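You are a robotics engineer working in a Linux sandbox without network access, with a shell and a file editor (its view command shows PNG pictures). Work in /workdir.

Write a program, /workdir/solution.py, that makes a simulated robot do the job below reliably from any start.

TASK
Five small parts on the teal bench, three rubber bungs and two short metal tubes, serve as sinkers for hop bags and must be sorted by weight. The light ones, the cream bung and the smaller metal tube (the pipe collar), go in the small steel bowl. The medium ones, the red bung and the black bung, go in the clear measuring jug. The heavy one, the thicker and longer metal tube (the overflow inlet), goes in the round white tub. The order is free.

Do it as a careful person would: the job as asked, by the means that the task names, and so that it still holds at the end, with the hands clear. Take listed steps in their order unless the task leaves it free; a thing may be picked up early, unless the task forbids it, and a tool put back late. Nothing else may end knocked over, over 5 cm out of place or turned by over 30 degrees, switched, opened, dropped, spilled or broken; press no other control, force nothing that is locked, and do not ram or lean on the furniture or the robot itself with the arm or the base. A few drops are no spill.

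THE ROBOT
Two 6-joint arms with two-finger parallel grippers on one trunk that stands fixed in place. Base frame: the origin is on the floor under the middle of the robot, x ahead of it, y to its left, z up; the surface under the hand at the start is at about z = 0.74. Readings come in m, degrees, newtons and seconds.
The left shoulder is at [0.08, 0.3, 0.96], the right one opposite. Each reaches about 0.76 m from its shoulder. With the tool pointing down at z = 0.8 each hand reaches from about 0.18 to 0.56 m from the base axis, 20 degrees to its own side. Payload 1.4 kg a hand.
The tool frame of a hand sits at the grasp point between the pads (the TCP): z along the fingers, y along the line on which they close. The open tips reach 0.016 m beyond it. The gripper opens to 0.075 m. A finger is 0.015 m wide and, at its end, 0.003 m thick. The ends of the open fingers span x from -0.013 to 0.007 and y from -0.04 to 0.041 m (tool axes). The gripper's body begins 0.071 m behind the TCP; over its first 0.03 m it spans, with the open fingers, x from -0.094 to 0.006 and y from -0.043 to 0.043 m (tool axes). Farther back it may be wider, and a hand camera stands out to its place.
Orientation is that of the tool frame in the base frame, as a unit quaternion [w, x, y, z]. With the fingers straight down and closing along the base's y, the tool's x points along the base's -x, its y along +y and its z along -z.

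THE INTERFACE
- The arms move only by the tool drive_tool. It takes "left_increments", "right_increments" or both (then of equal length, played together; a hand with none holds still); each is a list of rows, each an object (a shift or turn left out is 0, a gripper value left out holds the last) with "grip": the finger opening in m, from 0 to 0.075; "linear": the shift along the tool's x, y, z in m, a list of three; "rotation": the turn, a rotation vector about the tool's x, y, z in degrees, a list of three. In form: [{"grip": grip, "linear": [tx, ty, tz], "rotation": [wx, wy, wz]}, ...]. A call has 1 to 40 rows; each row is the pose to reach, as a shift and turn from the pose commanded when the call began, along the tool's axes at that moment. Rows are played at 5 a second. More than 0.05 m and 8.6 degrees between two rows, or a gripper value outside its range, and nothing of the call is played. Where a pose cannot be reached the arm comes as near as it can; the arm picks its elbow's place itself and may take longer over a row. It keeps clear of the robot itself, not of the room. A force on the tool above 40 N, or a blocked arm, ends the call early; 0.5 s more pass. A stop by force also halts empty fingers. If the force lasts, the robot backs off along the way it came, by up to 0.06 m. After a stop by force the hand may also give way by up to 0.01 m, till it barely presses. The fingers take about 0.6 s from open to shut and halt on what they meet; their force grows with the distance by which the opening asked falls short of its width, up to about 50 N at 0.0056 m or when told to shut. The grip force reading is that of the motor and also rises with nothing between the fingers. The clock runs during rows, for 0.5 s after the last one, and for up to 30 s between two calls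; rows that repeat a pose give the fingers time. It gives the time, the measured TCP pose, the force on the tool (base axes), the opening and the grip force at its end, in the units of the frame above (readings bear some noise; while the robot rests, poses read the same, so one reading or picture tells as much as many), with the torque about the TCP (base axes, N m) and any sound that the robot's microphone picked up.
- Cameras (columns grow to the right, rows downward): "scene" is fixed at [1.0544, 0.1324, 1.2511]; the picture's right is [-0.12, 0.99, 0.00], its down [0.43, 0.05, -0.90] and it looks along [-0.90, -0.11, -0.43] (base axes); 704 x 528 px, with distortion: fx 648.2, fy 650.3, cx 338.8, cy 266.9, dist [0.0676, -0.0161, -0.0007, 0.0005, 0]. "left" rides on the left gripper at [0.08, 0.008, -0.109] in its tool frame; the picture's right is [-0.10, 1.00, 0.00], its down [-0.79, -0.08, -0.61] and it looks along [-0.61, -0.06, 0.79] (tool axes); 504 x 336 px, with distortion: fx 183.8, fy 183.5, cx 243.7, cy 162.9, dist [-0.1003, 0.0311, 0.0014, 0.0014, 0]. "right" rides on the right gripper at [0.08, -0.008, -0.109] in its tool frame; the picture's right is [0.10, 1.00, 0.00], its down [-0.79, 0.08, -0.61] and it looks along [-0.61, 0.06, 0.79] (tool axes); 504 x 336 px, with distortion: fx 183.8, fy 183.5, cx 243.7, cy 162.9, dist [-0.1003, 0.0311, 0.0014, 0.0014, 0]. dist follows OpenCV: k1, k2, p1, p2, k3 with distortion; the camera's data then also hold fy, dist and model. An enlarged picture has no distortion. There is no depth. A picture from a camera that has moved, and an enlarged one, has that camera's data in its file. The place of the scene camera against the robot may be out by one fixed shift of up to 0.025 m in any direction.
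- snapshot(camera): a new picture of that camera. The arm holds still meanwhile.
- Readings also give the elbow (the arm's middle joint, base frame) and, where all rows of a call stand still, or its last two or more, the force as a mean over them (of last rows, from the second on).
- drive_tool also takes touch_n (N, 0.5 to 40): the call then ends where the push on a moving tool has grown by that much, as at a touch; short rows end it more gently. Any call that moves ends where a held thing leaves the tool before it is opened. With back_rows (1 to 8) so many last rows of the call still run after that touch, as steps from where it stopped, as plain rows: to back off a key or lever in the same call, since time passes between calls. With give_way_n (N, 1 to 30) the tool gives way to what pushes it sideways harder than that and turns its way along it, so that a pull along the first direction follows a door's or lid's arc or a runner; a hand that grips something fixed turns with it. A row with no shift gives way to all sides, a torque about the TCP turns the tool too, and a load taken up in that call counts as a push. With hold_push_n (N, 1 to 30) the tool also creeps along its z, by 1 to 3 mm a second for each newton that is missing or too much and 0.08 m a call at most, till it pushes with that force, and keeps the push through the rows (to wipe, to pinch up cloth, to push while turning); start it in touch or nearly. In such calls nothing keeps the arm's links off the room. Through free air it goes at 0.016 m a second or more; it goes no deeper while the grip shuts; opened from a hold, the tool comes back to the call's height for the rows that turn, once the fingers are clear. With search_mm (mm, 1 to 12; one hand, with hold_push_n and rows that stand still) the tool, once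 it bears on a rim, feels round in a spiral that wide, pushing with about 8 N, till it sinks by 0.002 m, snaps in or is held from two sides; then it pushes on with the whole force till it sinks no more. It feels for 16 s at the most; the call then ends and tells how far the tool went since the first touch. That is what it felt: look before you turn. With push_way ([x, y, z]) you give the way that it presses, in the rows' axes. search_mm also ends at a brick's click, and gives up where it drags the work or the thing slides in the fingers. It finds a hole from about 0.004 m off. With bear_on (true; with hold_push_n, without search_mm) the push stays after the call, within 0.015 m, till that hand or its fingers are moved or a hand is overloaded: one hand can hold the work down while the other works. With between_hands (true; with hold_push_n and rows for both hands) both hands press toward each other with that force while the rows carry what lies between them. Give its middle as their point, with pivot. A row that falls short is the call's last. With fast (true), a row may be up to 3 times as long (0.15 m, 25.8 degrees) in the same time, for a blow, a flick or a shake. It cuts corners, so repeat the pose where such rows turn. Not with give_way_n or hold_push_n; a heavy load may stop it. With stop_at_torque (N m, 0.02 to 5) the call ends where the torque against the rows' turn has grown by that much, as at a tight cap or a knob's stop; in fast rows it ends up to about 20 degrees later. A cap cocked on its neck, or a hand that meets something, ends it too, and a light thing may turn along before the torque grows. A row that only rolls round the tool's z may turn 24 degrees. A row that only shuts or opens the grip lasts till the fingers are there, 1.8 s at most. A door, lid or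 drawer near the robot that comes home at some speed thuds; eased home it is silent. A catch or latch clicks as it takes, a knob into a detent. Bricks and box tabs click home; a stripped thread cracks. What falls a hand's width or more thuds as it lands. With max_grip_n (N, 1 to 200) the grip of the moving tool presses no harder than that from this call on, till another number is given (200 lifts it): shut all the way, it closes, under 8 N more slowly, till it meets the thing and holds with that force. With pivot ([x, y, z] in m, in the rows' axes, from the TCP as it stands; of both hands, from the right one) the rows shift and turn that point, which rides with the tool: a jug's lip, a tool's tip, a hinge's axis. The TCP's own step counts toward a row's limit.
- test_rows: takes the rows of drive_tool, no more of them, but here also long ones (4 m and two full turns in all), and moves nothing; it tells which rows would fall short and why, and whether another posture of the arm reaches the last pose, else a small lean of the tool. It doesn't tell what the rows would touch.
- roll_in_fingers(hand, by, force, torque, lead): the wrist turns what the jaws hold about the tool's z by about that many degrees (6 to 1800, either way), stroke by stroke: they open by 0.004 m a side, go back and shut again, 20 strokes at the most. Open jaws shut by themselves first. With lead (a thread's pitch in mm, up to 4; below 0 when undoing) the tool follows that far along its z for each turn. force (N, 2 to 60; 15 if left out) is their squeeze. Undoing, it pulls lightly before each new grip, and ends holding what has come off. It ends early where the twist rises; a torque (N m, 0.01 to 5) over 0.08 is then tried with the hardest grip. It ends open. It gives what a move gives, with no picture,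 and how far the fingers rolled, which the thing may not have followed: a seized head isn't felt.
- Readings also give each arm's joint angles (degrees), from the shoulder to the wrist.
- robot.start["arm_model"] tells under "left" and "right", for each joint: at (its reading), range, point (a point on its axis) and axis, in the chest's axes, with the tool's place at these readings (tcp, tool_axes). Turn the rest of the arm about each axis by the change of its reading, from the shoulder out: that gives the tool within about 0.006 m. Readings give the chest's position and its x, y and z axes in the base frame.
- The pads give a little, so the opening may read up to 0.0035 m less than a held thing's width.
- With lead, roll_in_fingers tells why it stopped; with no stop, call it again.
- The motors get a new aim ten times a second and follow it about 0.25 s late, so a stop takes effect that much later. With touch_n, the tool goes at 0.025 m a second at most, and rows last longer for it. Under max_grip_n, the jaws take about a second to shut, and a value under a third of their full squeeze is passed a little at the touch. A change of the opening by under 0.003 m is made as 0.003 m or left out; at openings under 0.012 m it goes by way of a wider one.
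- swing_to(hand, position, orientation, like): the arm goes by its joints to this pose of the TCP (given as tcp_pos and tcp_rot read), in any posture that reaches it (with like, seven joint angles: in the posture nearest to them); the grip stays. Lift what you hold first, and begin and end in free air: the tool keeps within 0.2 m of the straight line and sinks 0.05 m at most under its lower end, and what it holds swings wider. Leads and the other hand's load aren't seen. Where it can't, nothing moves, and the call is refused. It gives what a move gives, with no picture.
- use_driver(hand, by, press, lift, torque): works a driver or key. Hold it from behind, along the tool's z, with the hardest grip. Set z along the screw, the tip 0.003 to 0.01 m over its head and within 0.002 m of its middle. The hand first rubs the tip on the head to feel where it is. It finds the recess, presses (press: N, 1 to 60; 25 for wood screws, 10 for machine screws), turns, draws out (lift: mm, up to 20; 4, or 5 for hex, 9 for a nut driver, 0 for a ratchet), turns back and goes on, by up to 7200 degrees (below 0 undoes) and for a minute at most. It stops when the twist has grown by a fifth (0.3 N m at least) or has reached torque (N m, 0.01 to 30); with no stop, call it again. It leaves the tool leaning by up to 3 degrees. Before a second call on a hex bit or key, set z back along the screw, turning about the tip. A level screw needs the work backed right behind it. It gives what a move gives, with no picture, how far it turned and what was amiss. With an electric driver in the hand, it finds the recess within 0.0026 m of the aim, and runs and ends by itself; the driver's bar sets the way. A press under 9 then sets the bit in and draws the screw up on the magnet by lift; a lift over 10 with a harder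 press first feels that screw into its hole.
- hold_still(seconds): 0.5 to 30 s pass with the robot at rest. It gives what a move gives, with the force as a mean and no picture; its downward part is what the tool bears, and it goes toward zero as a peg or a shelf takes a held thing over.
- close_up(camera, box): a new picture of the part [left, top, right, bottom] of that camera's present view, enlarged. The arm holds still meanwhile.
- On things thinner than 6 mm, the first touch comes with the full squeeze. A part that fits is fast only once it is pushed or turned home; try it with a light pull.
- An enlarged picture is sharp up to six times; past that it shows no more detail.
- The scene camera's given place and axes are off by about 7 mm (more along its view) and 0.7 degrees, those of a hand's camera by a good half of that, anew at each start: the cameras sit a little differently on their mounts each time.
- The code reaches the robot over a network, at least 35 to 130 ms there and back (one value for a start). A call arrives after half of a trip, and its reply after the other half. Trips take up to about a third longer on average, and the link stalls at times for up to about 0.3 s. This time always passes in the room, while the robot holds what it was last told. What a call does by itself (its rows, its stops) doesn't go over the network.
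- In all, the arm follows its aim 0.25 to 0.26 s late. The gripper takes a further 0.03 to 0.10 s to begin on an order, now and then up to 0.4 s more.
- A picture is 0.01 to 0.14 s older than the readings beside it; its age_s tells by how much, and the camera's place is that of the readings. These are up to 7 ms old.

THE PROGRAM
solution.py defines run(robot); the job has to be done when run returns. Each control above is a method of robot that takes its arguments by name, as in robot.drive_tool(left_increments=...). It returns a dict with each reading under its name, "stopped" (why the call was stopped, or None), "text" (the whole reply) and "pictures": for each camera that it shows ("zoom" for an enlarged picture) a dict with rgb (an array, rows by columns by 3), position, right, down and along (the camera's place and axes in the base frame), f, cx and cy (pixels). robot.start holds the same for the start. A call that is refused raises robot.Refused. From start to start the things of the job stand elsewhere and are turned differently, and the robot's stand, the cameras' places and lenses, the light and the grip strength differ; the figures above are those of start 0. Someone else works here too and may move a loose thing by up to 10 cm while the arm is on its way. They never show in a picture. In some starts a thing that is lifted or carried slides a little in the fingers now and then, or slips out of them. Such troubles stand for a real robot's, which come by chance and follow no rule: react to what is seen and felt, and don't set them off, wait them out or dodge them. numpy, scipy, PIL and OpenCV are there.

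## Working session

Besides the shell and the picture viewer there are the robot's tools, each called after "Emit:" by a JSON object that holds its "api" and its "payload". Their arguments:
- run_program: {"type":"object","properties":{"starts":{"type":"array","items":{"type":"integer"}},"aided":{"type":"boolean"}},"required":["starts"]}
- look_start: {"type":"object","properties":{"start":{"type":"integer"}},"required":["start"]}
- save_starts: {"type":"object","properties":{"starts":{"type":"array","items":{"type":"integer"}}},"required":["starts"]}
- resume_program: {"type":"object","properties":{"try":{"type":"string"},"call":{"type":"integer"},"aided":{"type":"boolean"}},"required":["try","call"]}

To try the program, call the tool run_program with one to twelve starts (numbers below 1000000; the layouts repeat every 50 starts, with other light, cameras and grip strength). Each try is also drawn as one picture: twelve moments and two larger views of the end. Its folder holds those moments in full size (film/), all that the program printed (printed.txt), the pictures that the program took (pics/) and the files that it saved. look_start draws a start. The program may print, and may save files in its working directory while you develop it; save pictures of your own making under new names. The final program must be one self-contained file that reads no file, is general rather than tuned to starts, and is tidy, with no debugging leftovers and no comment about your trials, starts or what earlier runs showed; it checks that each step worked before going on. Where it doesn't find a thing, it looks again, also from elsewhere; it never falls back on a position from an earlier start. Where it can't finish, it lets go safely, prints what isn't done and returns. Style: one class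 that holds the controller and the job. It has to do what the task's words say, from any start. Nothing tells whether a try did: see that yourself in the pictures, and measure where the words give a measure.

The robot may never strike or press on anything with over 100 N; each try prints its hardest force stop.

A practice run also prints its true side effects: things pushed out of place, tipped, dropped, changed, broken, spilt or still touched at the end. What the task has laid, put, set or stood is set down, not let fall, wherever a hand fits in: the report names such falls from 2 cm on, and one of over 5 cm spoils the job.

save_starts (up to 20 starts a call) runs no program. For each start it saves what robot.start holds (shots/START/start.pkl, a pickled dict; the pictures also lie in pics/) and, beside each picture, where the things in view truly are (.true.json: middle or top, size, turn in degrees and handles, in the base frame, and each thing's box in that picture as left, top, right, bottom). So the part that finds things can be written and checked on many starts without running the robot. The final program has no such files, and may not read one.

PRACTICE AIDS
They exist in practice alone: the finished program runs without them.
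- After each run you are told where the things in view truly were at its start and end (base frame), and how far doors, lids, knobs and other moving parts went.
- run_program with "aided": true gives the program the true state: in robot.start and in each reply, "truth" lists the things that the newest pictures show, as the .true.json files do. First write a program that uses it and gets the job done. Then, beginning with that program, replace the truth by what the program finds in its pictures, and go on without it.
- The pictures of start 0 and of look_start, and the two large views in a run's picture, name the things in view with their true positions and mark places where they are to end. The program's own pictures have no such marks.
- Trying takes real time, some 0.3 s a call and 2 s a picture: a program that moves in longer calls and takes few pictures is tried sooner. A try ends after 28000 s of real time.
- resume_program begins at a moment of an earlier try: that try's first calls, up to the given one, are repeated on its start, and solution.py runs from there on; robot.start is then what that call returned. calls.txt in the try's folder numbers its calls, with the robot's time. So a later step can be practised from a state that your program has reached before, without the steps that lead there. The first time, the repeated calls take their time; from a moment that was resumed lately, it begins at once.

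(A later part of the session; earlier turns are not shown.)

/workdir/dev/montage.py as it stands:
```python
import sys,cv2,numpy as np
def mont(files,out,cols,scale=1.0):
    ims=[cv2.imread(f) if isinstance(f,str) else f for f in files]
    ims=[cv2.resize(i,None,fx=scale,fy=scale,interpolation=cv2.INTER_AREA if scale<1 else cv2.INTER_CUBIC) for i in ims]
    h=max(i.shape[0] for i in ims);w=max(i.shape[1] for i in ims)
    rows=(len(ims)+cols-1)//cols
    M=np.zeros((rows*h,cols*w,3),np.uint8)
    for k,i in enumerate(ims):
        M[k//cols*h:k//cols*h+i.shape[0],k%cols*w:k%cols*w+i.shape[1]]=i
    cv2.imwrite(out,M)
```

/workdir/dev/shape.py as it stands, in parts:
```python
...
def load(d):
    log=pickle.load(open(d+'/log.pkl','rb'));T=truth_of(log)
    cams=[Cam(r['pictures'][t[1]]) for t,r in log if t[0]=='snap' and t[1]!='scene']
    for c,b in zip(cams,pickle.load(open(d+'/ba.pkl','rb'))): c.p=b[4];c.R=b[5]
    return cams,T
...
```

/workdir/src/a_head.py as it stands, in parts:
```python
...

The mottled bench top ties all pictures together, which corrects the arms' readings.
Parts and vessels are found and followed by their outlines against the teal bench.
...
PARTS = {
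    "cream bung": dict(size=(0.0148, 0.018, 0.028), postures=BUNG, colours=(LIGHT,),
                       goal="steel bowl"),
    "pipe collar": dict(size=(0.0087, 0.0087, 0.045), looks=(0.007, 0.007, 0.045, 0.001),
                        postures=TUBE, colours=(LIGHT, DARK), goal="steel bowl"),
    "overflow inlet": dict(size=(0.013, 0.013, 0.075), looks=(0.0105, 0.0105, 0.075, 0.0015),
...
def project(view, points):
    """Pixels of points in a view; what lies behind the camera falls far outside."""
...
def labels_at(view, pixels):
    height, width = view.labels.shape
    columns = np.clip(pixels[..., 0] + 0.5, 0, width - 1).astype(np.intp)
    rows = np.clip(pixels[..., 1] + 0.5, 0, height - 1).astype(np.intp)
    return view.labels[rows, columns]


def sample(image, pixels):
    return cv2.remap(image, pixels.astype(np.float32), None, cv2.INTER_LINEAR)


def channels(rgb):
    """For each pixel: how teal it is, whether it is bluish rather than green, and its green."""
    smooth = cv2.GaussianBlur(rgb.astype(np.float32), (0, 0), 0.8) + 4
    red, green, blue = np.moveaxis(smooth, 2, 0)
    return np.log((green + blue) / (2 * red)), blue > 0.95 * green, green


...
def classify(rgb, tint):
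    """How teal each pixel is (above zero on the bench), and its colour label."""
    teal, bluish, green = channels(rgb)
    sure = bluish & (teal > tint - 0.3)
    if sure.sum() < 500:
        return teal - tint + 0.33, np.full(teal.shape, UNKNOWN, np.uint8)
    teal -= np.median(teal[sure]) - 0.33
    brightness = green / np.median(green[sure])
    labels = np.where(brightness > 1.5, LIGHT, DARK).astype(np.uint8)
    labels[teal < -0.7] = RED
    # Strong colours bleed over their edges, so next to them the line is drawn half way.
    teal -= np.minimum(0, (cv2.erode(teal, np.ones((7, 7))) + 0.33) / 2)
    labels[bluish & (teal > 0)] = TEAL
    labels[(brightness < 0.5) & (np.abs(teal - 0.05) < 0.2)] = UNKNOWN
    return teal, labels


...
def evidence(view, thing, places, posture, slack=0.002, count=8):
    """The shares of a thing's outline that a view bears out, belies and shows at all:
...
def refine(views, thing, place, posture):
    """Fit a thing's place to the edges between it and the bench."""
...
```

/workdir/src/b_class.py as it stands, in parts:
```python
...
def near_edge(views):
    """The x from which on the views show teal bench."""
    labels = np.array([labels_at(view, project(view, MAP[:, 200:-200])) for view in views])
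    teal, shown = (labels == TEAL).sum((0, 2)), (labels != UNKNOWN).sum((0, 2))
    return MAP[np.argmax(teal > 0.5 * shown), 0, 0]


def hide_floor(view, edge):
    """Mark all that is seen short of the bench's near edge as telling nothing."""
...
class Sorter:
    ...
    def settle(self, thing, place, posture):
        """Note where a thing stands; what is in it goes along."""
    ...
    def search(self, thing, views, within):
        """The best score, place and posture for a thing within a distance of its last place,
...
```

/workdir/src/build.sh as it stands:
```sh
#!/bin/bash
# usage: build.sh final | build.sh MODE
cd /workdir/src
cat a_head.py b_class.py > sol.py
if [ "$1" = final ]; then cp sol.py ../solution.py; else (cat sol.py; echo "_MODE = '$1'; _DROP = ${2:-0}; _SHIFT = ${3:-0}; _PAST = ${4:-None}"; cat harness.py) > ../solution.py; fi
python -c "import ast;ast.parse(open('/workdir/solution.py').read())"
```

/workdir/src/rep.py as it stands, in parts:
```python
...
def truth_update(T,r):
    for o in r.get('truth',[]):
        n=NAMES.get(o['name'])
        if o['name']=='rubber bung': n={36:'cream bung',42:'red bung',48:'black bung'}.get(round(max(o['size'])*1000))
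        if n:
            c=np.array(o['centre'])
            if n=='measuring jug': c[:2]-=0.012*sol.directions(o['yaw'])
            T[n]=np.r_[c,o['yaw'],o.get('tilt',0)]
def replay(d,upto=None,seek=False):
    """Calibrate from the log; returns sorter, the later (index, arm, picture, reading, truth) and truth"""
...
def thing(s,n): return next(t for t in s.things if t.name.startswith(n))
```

Emit:
{"api": "run_program", "payload": {"starts": [270,488,489,458,477,481], "aided": true}}

```text
start 270: the program ran to its end; ended at 352 s after 279 calls; force stops 0; side effects: none; picture: runs/035_start270/film.png
truly, at the start (base frame, m): pipe collar middle [0.41, 0.22, 0.749], turned -90.0 degrees; weighing bowl middle [0.576, 0.36, 0.763], turned -15.0 degrees; rubber bung middle [0.355, 0.094, 0.754], turned 21.0 degrees; rubber bung middle [0.292, -0.06, 0.754], turned 58.0 degrees; measuring jug middle [0.579, 0.057, 0.812], turned 111.0 degrees; rubber bung middle [0.367, -0.039, 0.754], turned -127.0 degrees; overflow inlet middle [0.4, -0.19, 0.753], turned -90.0 degrees; grist tub middle [0.555, -0.228, 0.783], turned 88.0 degrees; middle bench drawer middle [0.45, -0.24, 0.628], slid to 0.0 (shut 0.0, open 0.34); left bench drawer middle [0.45, 0.21, 0.628], slid to 0.0 (shut 0.0, open 0.34); yeast glass middle [0.695, -0.36, 0.79], turned -90.0 degrees; teaspoon middle [0.57, -0.52, 0.747], turned -85.0 degrees; lid middle [0.725, -0.16, 0.829], turned -83.0 degrees; hop jar middle [0.725, -0.16, 0.786], turned -83.0 degrees; crown cap middle [0.74, -0.49, 0.743], turned -90.0 degrees; grain scoop middle [0.765, 0.08, 0.761], turned -87.0 degrees
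truly, at the end (base frame, m): pipe collar middle [0.575, 0.381, 0.756], turned -87.0 degrees; weighing bowl middle [0.576, 0.36, 0.763], turned -15.0 degrees; rubber bung middle [0.575, 0.344, 0.761], turned 50.0 degrees; measuring jug middle [0.582, 0.055, 0.812], turned 111.0 degrees; grist tub middle [0.555, -0.228, 0.783], turned 88.0 degrees; teaspoon middle [0.57, -0.52, 0.747], turned -85.0 degrees; middle bench drawer middle [0.45, -0.24, 0.628], slid to 0.0 (shut 0.0, open 0.34); left bench drawer middle [0.45, 0.21, 0.628], slid to 0.0 (shut 0.0, open 0.34)
truly, parts that move: middle bench drawer slides from 0 (shut) to 340 (open) mm: 0 at the start, 0 to 0 on the way, 0 at the end; left bench drawer slides from 0 (shut) to 340 (open) mm: 0 at the start, 0 to 0 on the way, 0 at the end; kitchen scale tare button slides from 0 (shut) to 2 (open) mm: -0 at the start, -0 to -0 on the way, -0 at the end
calls 280 clock 351.5 cpu 64

start 488: the program ran to its end; ended at 333 s after 284 calls; force stops 0; side effects: none; picture: runs/035_start488/film.png
truly, at the start (base frame, m): pipe collar middle [0.36, 0.17, 0.749], turned -90.0 degrees; weighing bowl middle [0.502, 0.157, 0.763], turned 7.0 degrees; rubber bung middle [0.319, 0.031, 0.754], turned -15.0 degrees; rubber bung middle [0.374, -0.1, 0.754], turned -176.0 degrees; measuring jug middle [0.566, -0.024, 0.812], turned -102.0 degrees; rubber bung middle [0.3, -0.042, 0.754], turned 87.0 degrees; overflow inlet middle [0.35, -0.24, 0.753], turned -90.0 degrees; grist tub middle [0.504, -0.254, 0.783], turned -16.0 degrees; yeast glass middle [0.645, -0.41, 0.79], turned -90.0 degrees; lid middle [0.675, -0.21, 0.829], turned -83.0 degrees; hop jar middle [0.675, -0.21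, 0.786], turned -83.0 degrees; teaspoon middle [0.52, -0.57, 0.747], turned -85.0 degrees; grain scoop middle [0.715, 0.03, 0.761], turned -87.0 degrees; grain bowl middle [0.829, 0.301, 0.79], turned -75.0 degrees
truly, at the end (base frame, m): pipe collar middle [0.494, 0.143, 0.756], turned -119.0 degrees; weighing bowl middle [0.502, 0.157, 0.763], turned 7.0 degrees; rubber bung middle [0.503, 0.169, 0.761], turned 61.0 degrees; measuring jug middle [0.567, -0.024, 0.812], turned -103.0 degrees; grist tub middle [0.504, -0.254, 0.783], turned -16.0 degrees; teaspoon middle [0.52, -0.57, 0.747], turned -85.0 degrees; yeast glass middle [0.645, -0.41, 0.79], turned -90.0 degrees
truly, parts that move: kitchen scale tare button slides from 0 (shut) to 2 (open) mm: -0 at the start, -0 to -0 on the way, -0 at the end
calls 285 clock 332.8 cpu 68

start 489: the program ran to its end; ended at 342 s after 284 calls; force stops 0; side effects: none; picture: runs/035_start489/film.png
truly, at the start (base frame, m): pipe collar middle [0.41, 0.22, 0.749], turned -90.0 degrees; weighing bowl middle [0.546, 0.331, 0.763], turned -171.0 degrees; rubber bung middle [0.336, 0.08, 0.754], turned 73.0 degrees; rubber bung middle [0.445, -0.027, 0.754], turned -137.0 degrees; measuring jug middle [0.623, 0.041, 0.812], turned 85.0 degrees; rubber bung middle [0.498, 0.041, 0.754], turned -90.0 degrees; overflow inlet middle [0.4, -0.19, 0.753], turned -90.0 degrees; grist tub middle [0.572, -0.179, 0.783], turned -79.0 degrees; yeast glass middle [0.695, -0.36, 0.79], turned -90.0 degrees; teaspoon middle [0.57, -0.52, 0.747], turned -85.0 degrees; lid middle [0.725, -0.16, 0.829], turned -83.0 degrees; hop jar middle [0.725, -0.16, 0.786], turned -83.0 degrees; crown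 cap middle [0.74, -0.49, 0.743], turned -90.0 degrees; grain scoop middle [0.765, 0.08, 0.761], turned -87.0 degrees; crown cap middle [0.74, -0.55, 0.743], turned -90.0 degrees
truly, at the end (base frame, m): pipe collar middle [0.547, 0.347, 0.756], turned -91.0 degrees; weighing bowl middle [0.546, 0.331, 0.763], turned -171.0 degrees; rubber bung middle [0.546, 0.314, 0.761], turned 118.0 degrees; measuring jug middle [0.624, 0.04, 0.812], turned 85.0 degrees; grist tub middle [0.572, -0.179, 0.783], turned -79.0 degrees; teaspoon middle [0.57, -0.52, 0.747], turned -85.0 degrees; middle bench drawer middle [0.45, -0.24, 0.628], slid to 0.0 (shut 0.0, open 0.34); left bench drawer middle [0.45, 0.21, 0.628], slid to 0.0 (shut 0.0, open 0.34); yeast glass middle [0.695, -0.36, 0.79], turned -90.0 degrees
truly, parts that move: middle bench drawer slides from 0 (shut) to 340 (open) mm: 0 at the start, 0 to 0 on the way, 0 at the end; left bench drawer slides from 0 (shut) to 340 (open) mm: 0 at the start, 0 to 0 on the way, 0 at the end; kitchen scale tare button slides from 0 (shut) to 2 (open) mm: -0 at the start, -0 to -0 on the way, -0 at the end
calls 285 clock 342.3 cpu 64

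start 458: the program ran to its end; ended at 332 s after 290 calls; force stops 0; side effects: none; picture: runs/035_start458/film.png
truly, at the start (base frame, m): pipe collar middle [0.36, 0.27, 0.749], turned -90.0 degrees; weighing bowl middle [0.486, 0.377, 0.763], turned -109.0 degrees; rubber bung middle [0.427, 0.132, 0.754], turned 144.0 degrees; rubber bung middle [0.348, 0.012, 0.754], turned 3.0 degrees; measuring jug middle [0.575, 0.06, 0.812], turned 0.0 degrees; rubber bung middle [0.233, 0.1, 0.754], turned 93.0 degrees; overflow inlet middle [0.35, -0.14, 0.753], turned -90.0 degrees; grist tub middle [0.504, -0.142, 0.783], turned -116.0 degrees; teaspoon middle [0.52, -0.47, 0.747], turned -85.0 degrees; yeast glass middle [0.645, -0.31, 0.79], turned -90.0 degrees; hop jar middle [0.675, -0.11, 0.786], turned -83.0 degrees; crown cap middle [0.69, -0.5, 0.743], turned -90.0 degrees; grain scoop middle [0.715, 0.13, 0.761], turned -87.0 degrees; lid middle [0.6, -0.64, 0.859], turned -102.0 degrees; malt jar middle [0.6, -0.64, 0.801], turned -102.0 degrees; kitchen scale tare button middle [0.764, -0.125, 0.759], slid to -0.0 (shut 0.0, open 0.002)
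truly, at the end (base frame, m): pipe collar middle [0.479, 0.397, 0.756], turned -68.0 degrees; weighing bowl middle [0.486, 0.377, 0.763], turned -109.0 degrees; rubber bung middle [0.489, 0.361, 0.761], turned -171.0 degrees; measuring jug middle [0.576, 0.059, 0.812], turned 0.0 degrees; overflow inlet middle [0.505, -0.145, 0.757], turned -75.0 degrees; grist tub middle [0.504, -0.142, 0.783], turned -116.0 degrees; teaspoon middle [0.52, -0.47, 0.747], turned -85.0 degrees; lid middle [0.6, -0.64, 0.859], turned -102.0 degrees; yeast glass middle [0.645, -0.31, 0.79], turned -90.0 degrees; malt jar middle [0.6, -0.64, 0.801], turned -102.0 degrees
truly, parts that move: kitchen scale tare button slides from 0 (shut) to 2 (open) mm: -0 at the start, -0 to -0 on the way, -0 at the end; left bench drawer slides from 0 (shut) to 340 (open) mm: 0 at the start, 0 to 0 on the way, 0 at the end; middle bench drawer slides from 0 (shut) to 340 (open) mm: 0 at the start, 0 to 0 on the way, 0 at the end; right bench drawer slides from 0 (shut) to 340 (open) mm: 0 at the start, 0 to 0 on the way, 0 at the end
calls 291 clock 332.4 cpu 60

start 477: the program ran to its end; ended at 347 s after 286 calls; force stops 0; side effects: none; picture: runs/035_start477/film.png
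truly, at the start (base frame, m): pipe collar middle [0.36, 0.22, 0.749], turned -90.0 degrees; weighing bowl middle [0.491, 0.286, 0.763], turned 44.0 degrees; rubber bung middle [0.234, 0.152, 0.754], turned 68.0 degrees; rubber bung middle [0.29, -0.013, 0.754], turned -169.0 degrees; measuring jug middle [0.565, 0.069, 0.812], turned 180.0 degrees; rubber bung middle [0.421, 0.036, 0.754], turned 65.0 degrees; overflow inlet middle [0.35, -0.19, 0.753], turned -90.0 degrees; grist tub middle [0.506, -0.214, 0.783], turned 172.0 degrees; yeast glass middle [0.645, -0.36, 0.79], turned -90.0 degrees; teaspoon middle [0.52, -0.52, 0.747], turned -85.0 degrees; lid middle [0.675, -0.16, 0.829], turned -83.0 degrees; hop jar middle [0.675, -0.16, 0.786], turned -83.0 degrees; grain scoop middle [0.715, 0.08, 0.761], turned -87.0 degrees; lid middle [0.6, -0.69, 0.859], turned -102.0 degrees; grain bowl middle [0.829, 0.351, 0.79], turned -75.0 degrees; malt jar middle [0.6, -0.69, 0.801], turned -102.0 degrees
truly, at the end (base frame, m): pipe collar middle [0.487, 0.302, 0.756], turned -92.0 degrees; weighing bowl middle [0.491, 0.286, 0.763], turned 44.0 degrees; rubber bung middle [0.491, 0.274, 0.761], turned 113.0 degrees; measuring jug middle [0.568, 0.068, 0.812], turned 180.0 degrees; overflow inlet middle [0.507, -0.215, 0.757], turned -75.0 degrees; grist tub middle [0.506, -0.214, 0.783], turned 172.0 degrees; teaspoon middle [0.52, -0.52, 0.747], turned -85.0 degrees; yeast glass middle [0.645, -0.36, 0.79], turned -90.0 degrees; lid middle [0.6, -0.69, 0.859], turned -102.0 degrees; malt jar middle [0.6, -0.69, 0.801], turned -102.0 degrees
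truly, parts that move: kitchen scale tare button slides from 0 (shut) to 2 (open) mm: -0 at the start, -0 to -0 on the way, -0 at the end; left bench drawer slides from 0 (shut) to 340 (open) mm: 0 at the start, 0 to 0 on the way, 0 at the end; right bench drawer slides from 0 (shut) to 340 (open) mm: 0 at the start, 0 to 0 on the way, 0 at the end; middle bench drawer slides from 0 (shut) to 340 (open) mm: 0 at the start, 0 to 0 on the way, 0 at the end
calls 287 clock 346.8 cpu 71

start 481: the program ran to its end; ended at 337 s after 279 calls; force stops 0; side effects: none; picture: runs/035_start481/film.png
truly, at the start (base frame, m): pipe collar middle [0.36, 0.17, 0.749], turned -90.0 degrees; weighing bowl middle [0.582, 0.298, 0.763], turned 106.0 degrees; rubber bung middle [0.307, 0.02, 0.754], turned -150.0 degrees; rubber bung middle [0.293, -0.156, 0.754], turned 146.0 degrees; measuring jug middle [0.489, -0.057, 0.812], turned 4.0 degrees; rubber bung middle [0.256, -0.058, 0.754], turned -123.0 degrees; overflow inlet middle [0.35, -0.24, 0.753], turned -90.0 degrees; grist tub middle [0.487, -0.363, 0.783], turned -9.0 degrees; middle bench drawer middle [0.4, -0.29, 0.628], slid to 0.0 (shut 0.0, open 0.34); yeast glass middle [0.645, -0.41, 0.79], turned -90.0 degrees; left bench drawer middle [0.4, 0.16, 0.628], slid to 0.0 (shut 0.0, open 0.34); lid middle [0.675, -0.21, 0.829], turned -83.0 degrees; hop jar middle [0.675, -0.21, 0.786], turned -83.0 degrees; teaspoon middle [0.52, -0.57, 0.747], turned -85.0 degrees; kitchen scale tare button middle [0.764, -0.225, 0.759], slid to -0.0 (shut 0.0, open 0.002); grain scoop middle [0.715, 0.03, 0.761], turned -87.0 degrees
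truly, at the end (base frame, m): pipe collar middle [0.582, 0.317, 0.756], turned -94.0 degrees; weighing bowl middle [0.582, 0.298, 0.763], turned 106.0 degrees; rubber bung middle [0.582, 0.281, 0.761], turned -105.0 degrees; measuring jug middle [0.489, -0.057, 0.812], turned 4.0 degrees; overflow inlet middle [0.473, -0.362, 0.757], turned -105.0 degrees; grist tub middle [0.487, -0.363, 0.783], turned -9.0 degrees; teaspoon middle [0.52, -0.57, 0.747], turned -85.0 degrees; middle bench drawer middle [0.4, -0.29, 0.628], slid to 0.0 (shut 0.0, open 0.34); yeast glass middle [0.645, -0.41, 0.79], turned -90.0 degrees; left bench drawer middle [0.4, 0.16, 0.628], slid to 0.0 (shut 0.0, open 0.34)
truly, parts that move: middle bench drawer slides from 0 (shut) to 340 (open) mm: 0 at the start, 0 to 0 on the way, 0 at the end; left bench drawer slides from 0 (shut) to 340 (open) mm: 0 at the start, 0 to 0 on the way, 0 at the end; kitchen scale tare button slides from 0 (shut) to 2 (open) mm: -0 at the start, -0 to -0 on the way, -0 at the end
calls 280 clock 336.7 cpu 67
```

```bash
cd /workdir; export OMP_NUM_THREADS=1 OPENBLAS_NUM_THREADS=1; cat > src/endstate.py <<'E'
import sys,pickle,numpy as np
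sys.path.insert(0,'/workdir/src')
from rep import truth_update,sol
for d in sys.argv[1:]:
    T={}
    for n,kw,r in pickle.load(open(d+'/log.pkl','rb')): truth_update(T,r)
    o=[(np.linalg.norm(T[p][:2]-T[f['goal']][:2]),T[p][2]) for p,f in sol.PARTS.items()]
    print(d,'OK ' if all(a<0.042 and z<0.8 for a,z in o) else 'BAD',*['%.0f/%.3f'%(1000*a,z) for a,z in o])
E
python src/endstate.py runs/035_* runs/030_* runs/026_*
cat > src/margins.py <<'E'
"""Calibrate from each log with the present code; keep the views for margin studies."""
import sys,glob,pickle,numpy as np,os
sys.path.insert(0,'/workdir/src')
import rep,sol
seen={}
for f in sorted(glob.glob('/workdir/runs/0[1-9][0-9]_*/log.pkl')):
    d=f.split('/')[-2]
    if int(d[:3])>=int(sys.argv[1]): seen[d.split('start')[1]]=d
out=[]
for d in seen.values():
    try: s,_,T=rep.replay(d)
    except Exception as e: print(d,'skip',repr(e)[:60]); continue
    for name in ('red bung','black bung','cream bung'):
        t=rep.thing(s,name)
        if name not in T: continue
        p=sol.refine(s.survey,t,np.r_[T[name][:2],0],'upright')
        for v in s.survey:
            pts=np.array([[np.r_[p[:2],0.754]]]); uv=sol.project(v,pts)
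            if sol.labels_at(v,uv)[0,0]==0 or sol.evidence(v,t,p[None],'upright').sum((1,2))[0]<0.4: continue
            teal,bl,g=sol.channels(v.rgb); sure=bl&(teal>v.arm.tint-0.3)
            out.append((d,v.i,name,float(sol.sample(teal,uv)[0,0]-np.median(teal[sure])+0.33),float(sol.sample(g,uv)[0,0]/np.median(g[sure])),float(sol.sample(g,uv)[0,0])))
pickle.dump(out,open('/tmp/margins.pkl','wb')); print(len(seen),len(out))
for name in ('red bung','black bung','cream bung'):
    A=np.array([o[3:] for o in out if o[2]==name]); q=[0,1,5,25,50,75,95,99,100]
    print(name,len(A),'\n  teal',np.percentile(A[:,0],q).round(2),'\n  bright',np.percentile(A[:,1],q).round(2))
E
timeout 560 python src/margins.py 25
```

```text
runs/035_start270 OK  16/0.761 21/0.756 2/0.757 24/0.758 33/0.787
runs/035_start458 OK  16/0.761 21/0.756 3/0.757 21/0.758 13/0.786
runs/035_start477 OK  12/0.761 16/0.756 1/0.757 13/0.758 33/0.787
runs/035_start481 OK  17/0.761 19/0.756 14/0.757 8/0.758 12/0.786
runs/035_start488 OK  12/0.761 16/0.756 3/0.757 15/0.758 25/0.786
runs/035_start489 OK  17/0.761 16/0.756 3/0.757 14/0.758 24/0.765
runs/030_start270 BAD 17/0.761 21/0.756 2/0.757 232/0.754 31/0.759
runs/030_start30 OK  16/0.761 18/0.756 1/0.757 26/0.766 25/0.758
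runs/030_start323 BAD 16/0.761 17/0.756 2/0.757 23/0.758 18/0.866
runs/030_start326 OK  15/0.761 20/0.756 2/0.757 22/0.759 15/0.786
runs/030_start82 OK  16/0.761 17/0.756 1/0.757 24/0.758 10/0.786
runs/030_start89 OK  17/0.761 18/0.756 3/0.757 13/0.758 29/0.791
runs/026_start220 OK  17/0.761 20/0.756 1/0.757 25/0.758 33/0.787
runs/026_start251 OK  16/0.761 21/0.756 1/0.757 22/0.758 27/0.791
runs/026_start258 OK  16/0.761 18/0.756 1/0.757 20/0.758 10/0.786
runs/026_start263 OK  17/0.761 21/0.756 0/0.757 24/0.758 17/0.765
runs/026_start273 OK  17/0.761 20/0.756 1/0.757 12/0.758 26/0.791
runs/026_start276 OK  16/0.761 21/0.756 2/0.757 23/0.758 23/0.758
27 587
red bung 219 
  teal [-1.18 -1.15 -1.11 -1.06 -1.01 -0.97 -0.89 -0.79 -0.68] 
  bright [0.78 0.79 0.86 1.04 1.11 1.18 1.26 1.29 1.36]
black bung 188 
  teal [-0.38 -0.35 -0.32 -0.29 -0.26 -0.22 -0.17 -0.16 -0.13] 
  bright [0.48 0.54 0.71 0.85 0.91 0.97 1.02 1.05 1.14]
cream bung 180 
  teal [-0.46 -0.43 -0.4  -0.36 -0.33 -0.3  -0.25 -0.24 -0.21] 
  bright [1.02 1.07 1.35 2.39 2.52 2.62 2.87 2.97 3.02]
```

```bash
cd /workdir; export OMP_NUM_THREADS=1 OPENBLAS_NUM_THREADS=1; sed -i 's/labels\[teal < -0.7\] = RED/labels[teal < -0.6] = RED/; s/np.where(brightness > 1.5, LIGHT, DARK)/np.where(brightness > 1.4, LIGHT, DARK)/' src/a_head.py; src/build.sh work 0 0
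python src/verify.py 030_start323,.62,.085,.502,-.262
cat > src/stress.py <<'E'
"""Find all things in logged surveys under made-up casts and exposures."""
import sys,glob,pickle,numpy as np,cv2
sys.path.insert(0,'/workdir/src')
import rep,sol
def soft(x): return np.where(x<200,x,200+55*np.tanh((x-200)/55))
V={'plain':lambda x:x,'blue':lambda x:x*[0.85,1,1.12],'warm':lambda x:x*[1.15,1,0.87],'green':lambda x:x*[0.95,1.06,0.95],
   'bright':lambda x:soft(x*1.6),'dark':lambda x:x*0.6+np.random.normal(0,1.5,x.shape)}
load=pickle.load
for d in sys.argv[2:]:
    for name in sys.argv[1].split(','):
        def loader(f):
            L=load(f)
            if isinstance(L,list):
                for n,kw,r in L[:45]:
                    for p in r.get('pictures',{}).values(): p['rgb']=np.uint8(np.clip(V[name](p['rgb'].astype(float)),0,255))
            return L
        rep.pickle.load=loader
        s,_,T=rep.replay(d); e=sol.near_edge(s.survey); o=[]
        for v in s.survey: sol.hide_floor(v,e)
        for t in s.things:
            t.views=list(s.survey); sc,pl,po=s.search(t,t.views,None)
            if sc>0.45: s.settle(t,pl,po)
            err=1000*np.linalg.norm(pl[:2]-T[t.name][:2]) if pl is not None else 999
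            o.append('%s %.2f%s'%(t.name[:4],sc,'' if err<(30 if t is s.jug else 9) and po==t.postures[0] else ' WRONG(%d,%s)'%(err,po)))
        print(d,name.ljust(6),'tips',[len(a.tips) for a in s.arms],' | '.join(o),flush=True)
E
timeout 570 python src/stress.py plain,blue,warm,green,bright,dark 035_start270 035_start488 035_start458 030_start30 025_start200 025_start204
```

```text
035_start270 plain  tips [2, 2] whit 0.73 | stee 0.88 | meas 0.70 | blac 0.97 | red  0.96 | crea 0.97 | over 0.94 | pipe 0.93
035_start270 blue   tips [2, 2] whit 0.75 | stee 0.88 | meas 0.74 | blac 0.97 | red  0.96 | crea 0.97 | over 0.94 | pipe 0.94
035_start270 warm   tips [2, 0] whit 0.73 | stee 0.88 | meas 0.70 | blac 0.93 | red  0.96 | crea 0.97 | over 0.94 | pipe 0.93
035_start270 green  tips [2, 2] whit 0.73 | stee 0.88 | meas 0.70 | blac 0.95 | red  0.96 | crea 0.97 | over 0.94 | pipe 0.94
035_start270 bright tips [2, 0] whit 0.77 | stee 0.88 | meas 0.69 | blac 0.95 | red  0.92 | crea 0.97 | over 0.94 | pipe 0.93
035_start270 dark   tips [2, 2] whit 0.74 | stee 0.88 | meas 0.70 | blac 0.97 | red  0.96 | crea 0.97 | over 0.94 | pipe 0.94
035_start488 plain  tips [2, 0] whit 0.74 | stee 0.96 | meas 0.70 | blac 0.93 | red  0.97 | crea 0.96 | over 0.93 | pipe 0.95
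035_start488 blue   tips [2, 0] whit 0.74 | stee 0.96 | meas 0.70 | blac 0.93 | red  0.97 | crea 0.97 | over 0.93 | pipe 0.95
035_start488 warm   tips [2, 0] whit 0.72 | stee 0.96 | meas 0.70 | blac 0.93 | red  0.97 | crea 0.96 | over 0.94 | pipe 0.95
035_start488 green  tips [2, 0] whit 0.74 | stee 0.96 | meas 0.70 | blac 0.93 | red  0.97 | crea 0.96 | over 0.93 | pipe 0.95
035_start488 bright tips [2, 0] whit 0.77 | stee 0.96 | meas 0.69 | blac 0.86 | red  0.97 | crea 0.90 | over 0.88 | pipe 0.95
035_start488 dark   tips [2, 0] whit 0.76 | stee 0.96 | meas 0.71 | blac 0.92 | red  0.97 | crea 0.96 | over 0.93 | pipe 0.95
035_start458 plain  tips [2, 2] whit 0.76 | stee 0.89 | meas 0.66 | blac 0.90 | red  0.97 | crea 0.96 | over 0.93 | pipe 0.96
035_start458 blue   tips [2, 2] whit 0.75 | stee 0.89 | meas 0.66 | blac 0.90 | red  0.97 | crea 0.96 | over 0.93 | pipe 0.96
035_start458 warm   tips [2, 2] whit 0.52 | stee 0.73 | meas 0.59 | blac 0.49 | red  0.85 | crea 0.81 | over 0.64 | pipe 0.77
035_start458 green  tips [2, 2] whit 0.67 | stee 0.82 | meas 0.65 | blac 0.66 | red  0.94 | crea 0.95 | over 0.82 | pipe 0.95
035_start458 bright tips [2, 2] whit 0.75 | stee 0.89 | meas 0.66 | blac 0.88 | red  0.97 | crea 0.96 | over 0.93 | pipe 0.96
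035_start458 dark   tips [2, 2] whit 0.76 | stee 0.93 | meas 0.67 | blac 0.90 | red  0.97 | crea 0.96 | over 0.92 | pipe 0.93
030_start30 plain  tips [2, 2] whit 0.75 | stee 0.94 | meas 0.63 | blac 0.97 | red  0.98 | crea 0.97 | over 0.94 | pipe 0.93
030_start30 blue   tips [2, 2] whit 0.75 | stee 0.94 | meas 0.63 | blac 0.97 | red  0.98 | crea 0.97 | over 0.94 | pipe 0.93
030_start30 warm   tips [2, 2] whit 0.72 | stee 0.96 | meas 0.62 | blac 0.97 | red  0.98 | crea 0.97 | over 0.94 | pipe 0.93
030_start30 green  tips [2, 2] whit 0.75 | stee 0.94 | meas 0.63 | blac 0.97 | red  0.98 | crea 0.97 | over 0.94 | pipe 0.93
030_start30 bright tips [2, 2] whit 0.74 | stee 0.96 | meas 0.63 | blac 0.97 | red  0.98 | crea 0.97 | over 0.94 | pipe 0.93
030_start30 dark   tips [2, 2] whit 0.78 | stee 0.94 | meas 0.63 | blac 0.97 | red  0.98 | crea 0.97 | over 0.93 | pipe 0.92
025_start200 plain  tips [2, 0] whit 0.73 | stee 0.95 | meas 0.64 | blac 0.92 | red  0.85 | crea 0.95 | over 0.84 | pipe 0.88
025_start200 blue   tips [2, 0] whit 0.74 | stee 0.94 | meas 0.65 | blac 0.93 | red  0.85 | crea 0.95 | over 0.84 | pipe 0.88
025_start200 warm   tips [2, 0] whit 0.59 | stee 0.94 | meas 0.62 | blac 0.89 | red  0.85 | crea 0.94 | over 0.78 | pipe 0.88
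025_start200 green  tips [2, 0] whit 0.71 | stee 0.94 | meas 0.63 | blac 0.93 | red  0.88 | crea 0.95 | over 0.85 | pipe 0.88
025_start200 bright tips [2, 0] whit 0.72 | stee 0.95 | meas 0.64 | blac 0.92 | red  0.80 | crea 0.95 | over 0.84 | pipe 0.88
025_start200 dark   tips [2, 0] whit 0.75 | stee 0.94 | meas 0.63 | blac 0.93 | red  0.90 | crea 0.95 | over 0.86 | pipe 0.89
025_start204 plain  tips [2, 2] whit 0.81 | stee 0.96 | meas 0.66 | blac 0.92 | red  0.93 | crea 0.98 | over 0.92 | pipe 0.96
025_start204 blue   tips [2, 2] whit 0.83 | stee 0.96 | meas 0.66 | blac 0.90 | red  0.93 | crea 0.98 | over 0.92 | pipe 0.96
025_start204 warm   tips [2, 2] whit 0.76 | stee 0.96 | meas 0.66 | blac 0.92 | red  0.86 | crea 0.98 | over 0.93 | pipe 0.96
025_start204 green  tips [2, 2] whit 0.81 | stee 0.96 | meas 0.66 | blac 0.90 | red  0.92 | crea 0.98 | over 0.92 | pipe 0.96
025_start204 bright tips [2, 2] whit 0.83 | stee 0.96 | meas 0.66 | blac 0.90 | red  0.88 | crea 0.98 | over 0.92 | pipe 0.96
025_start204 dark   tips [2, 2] whit 0.83 | stee 0.96 | meas 0.67 | blac 0.93 | red  0.93 | crea 0.98 | over 0.92 | pipe 0.96
```

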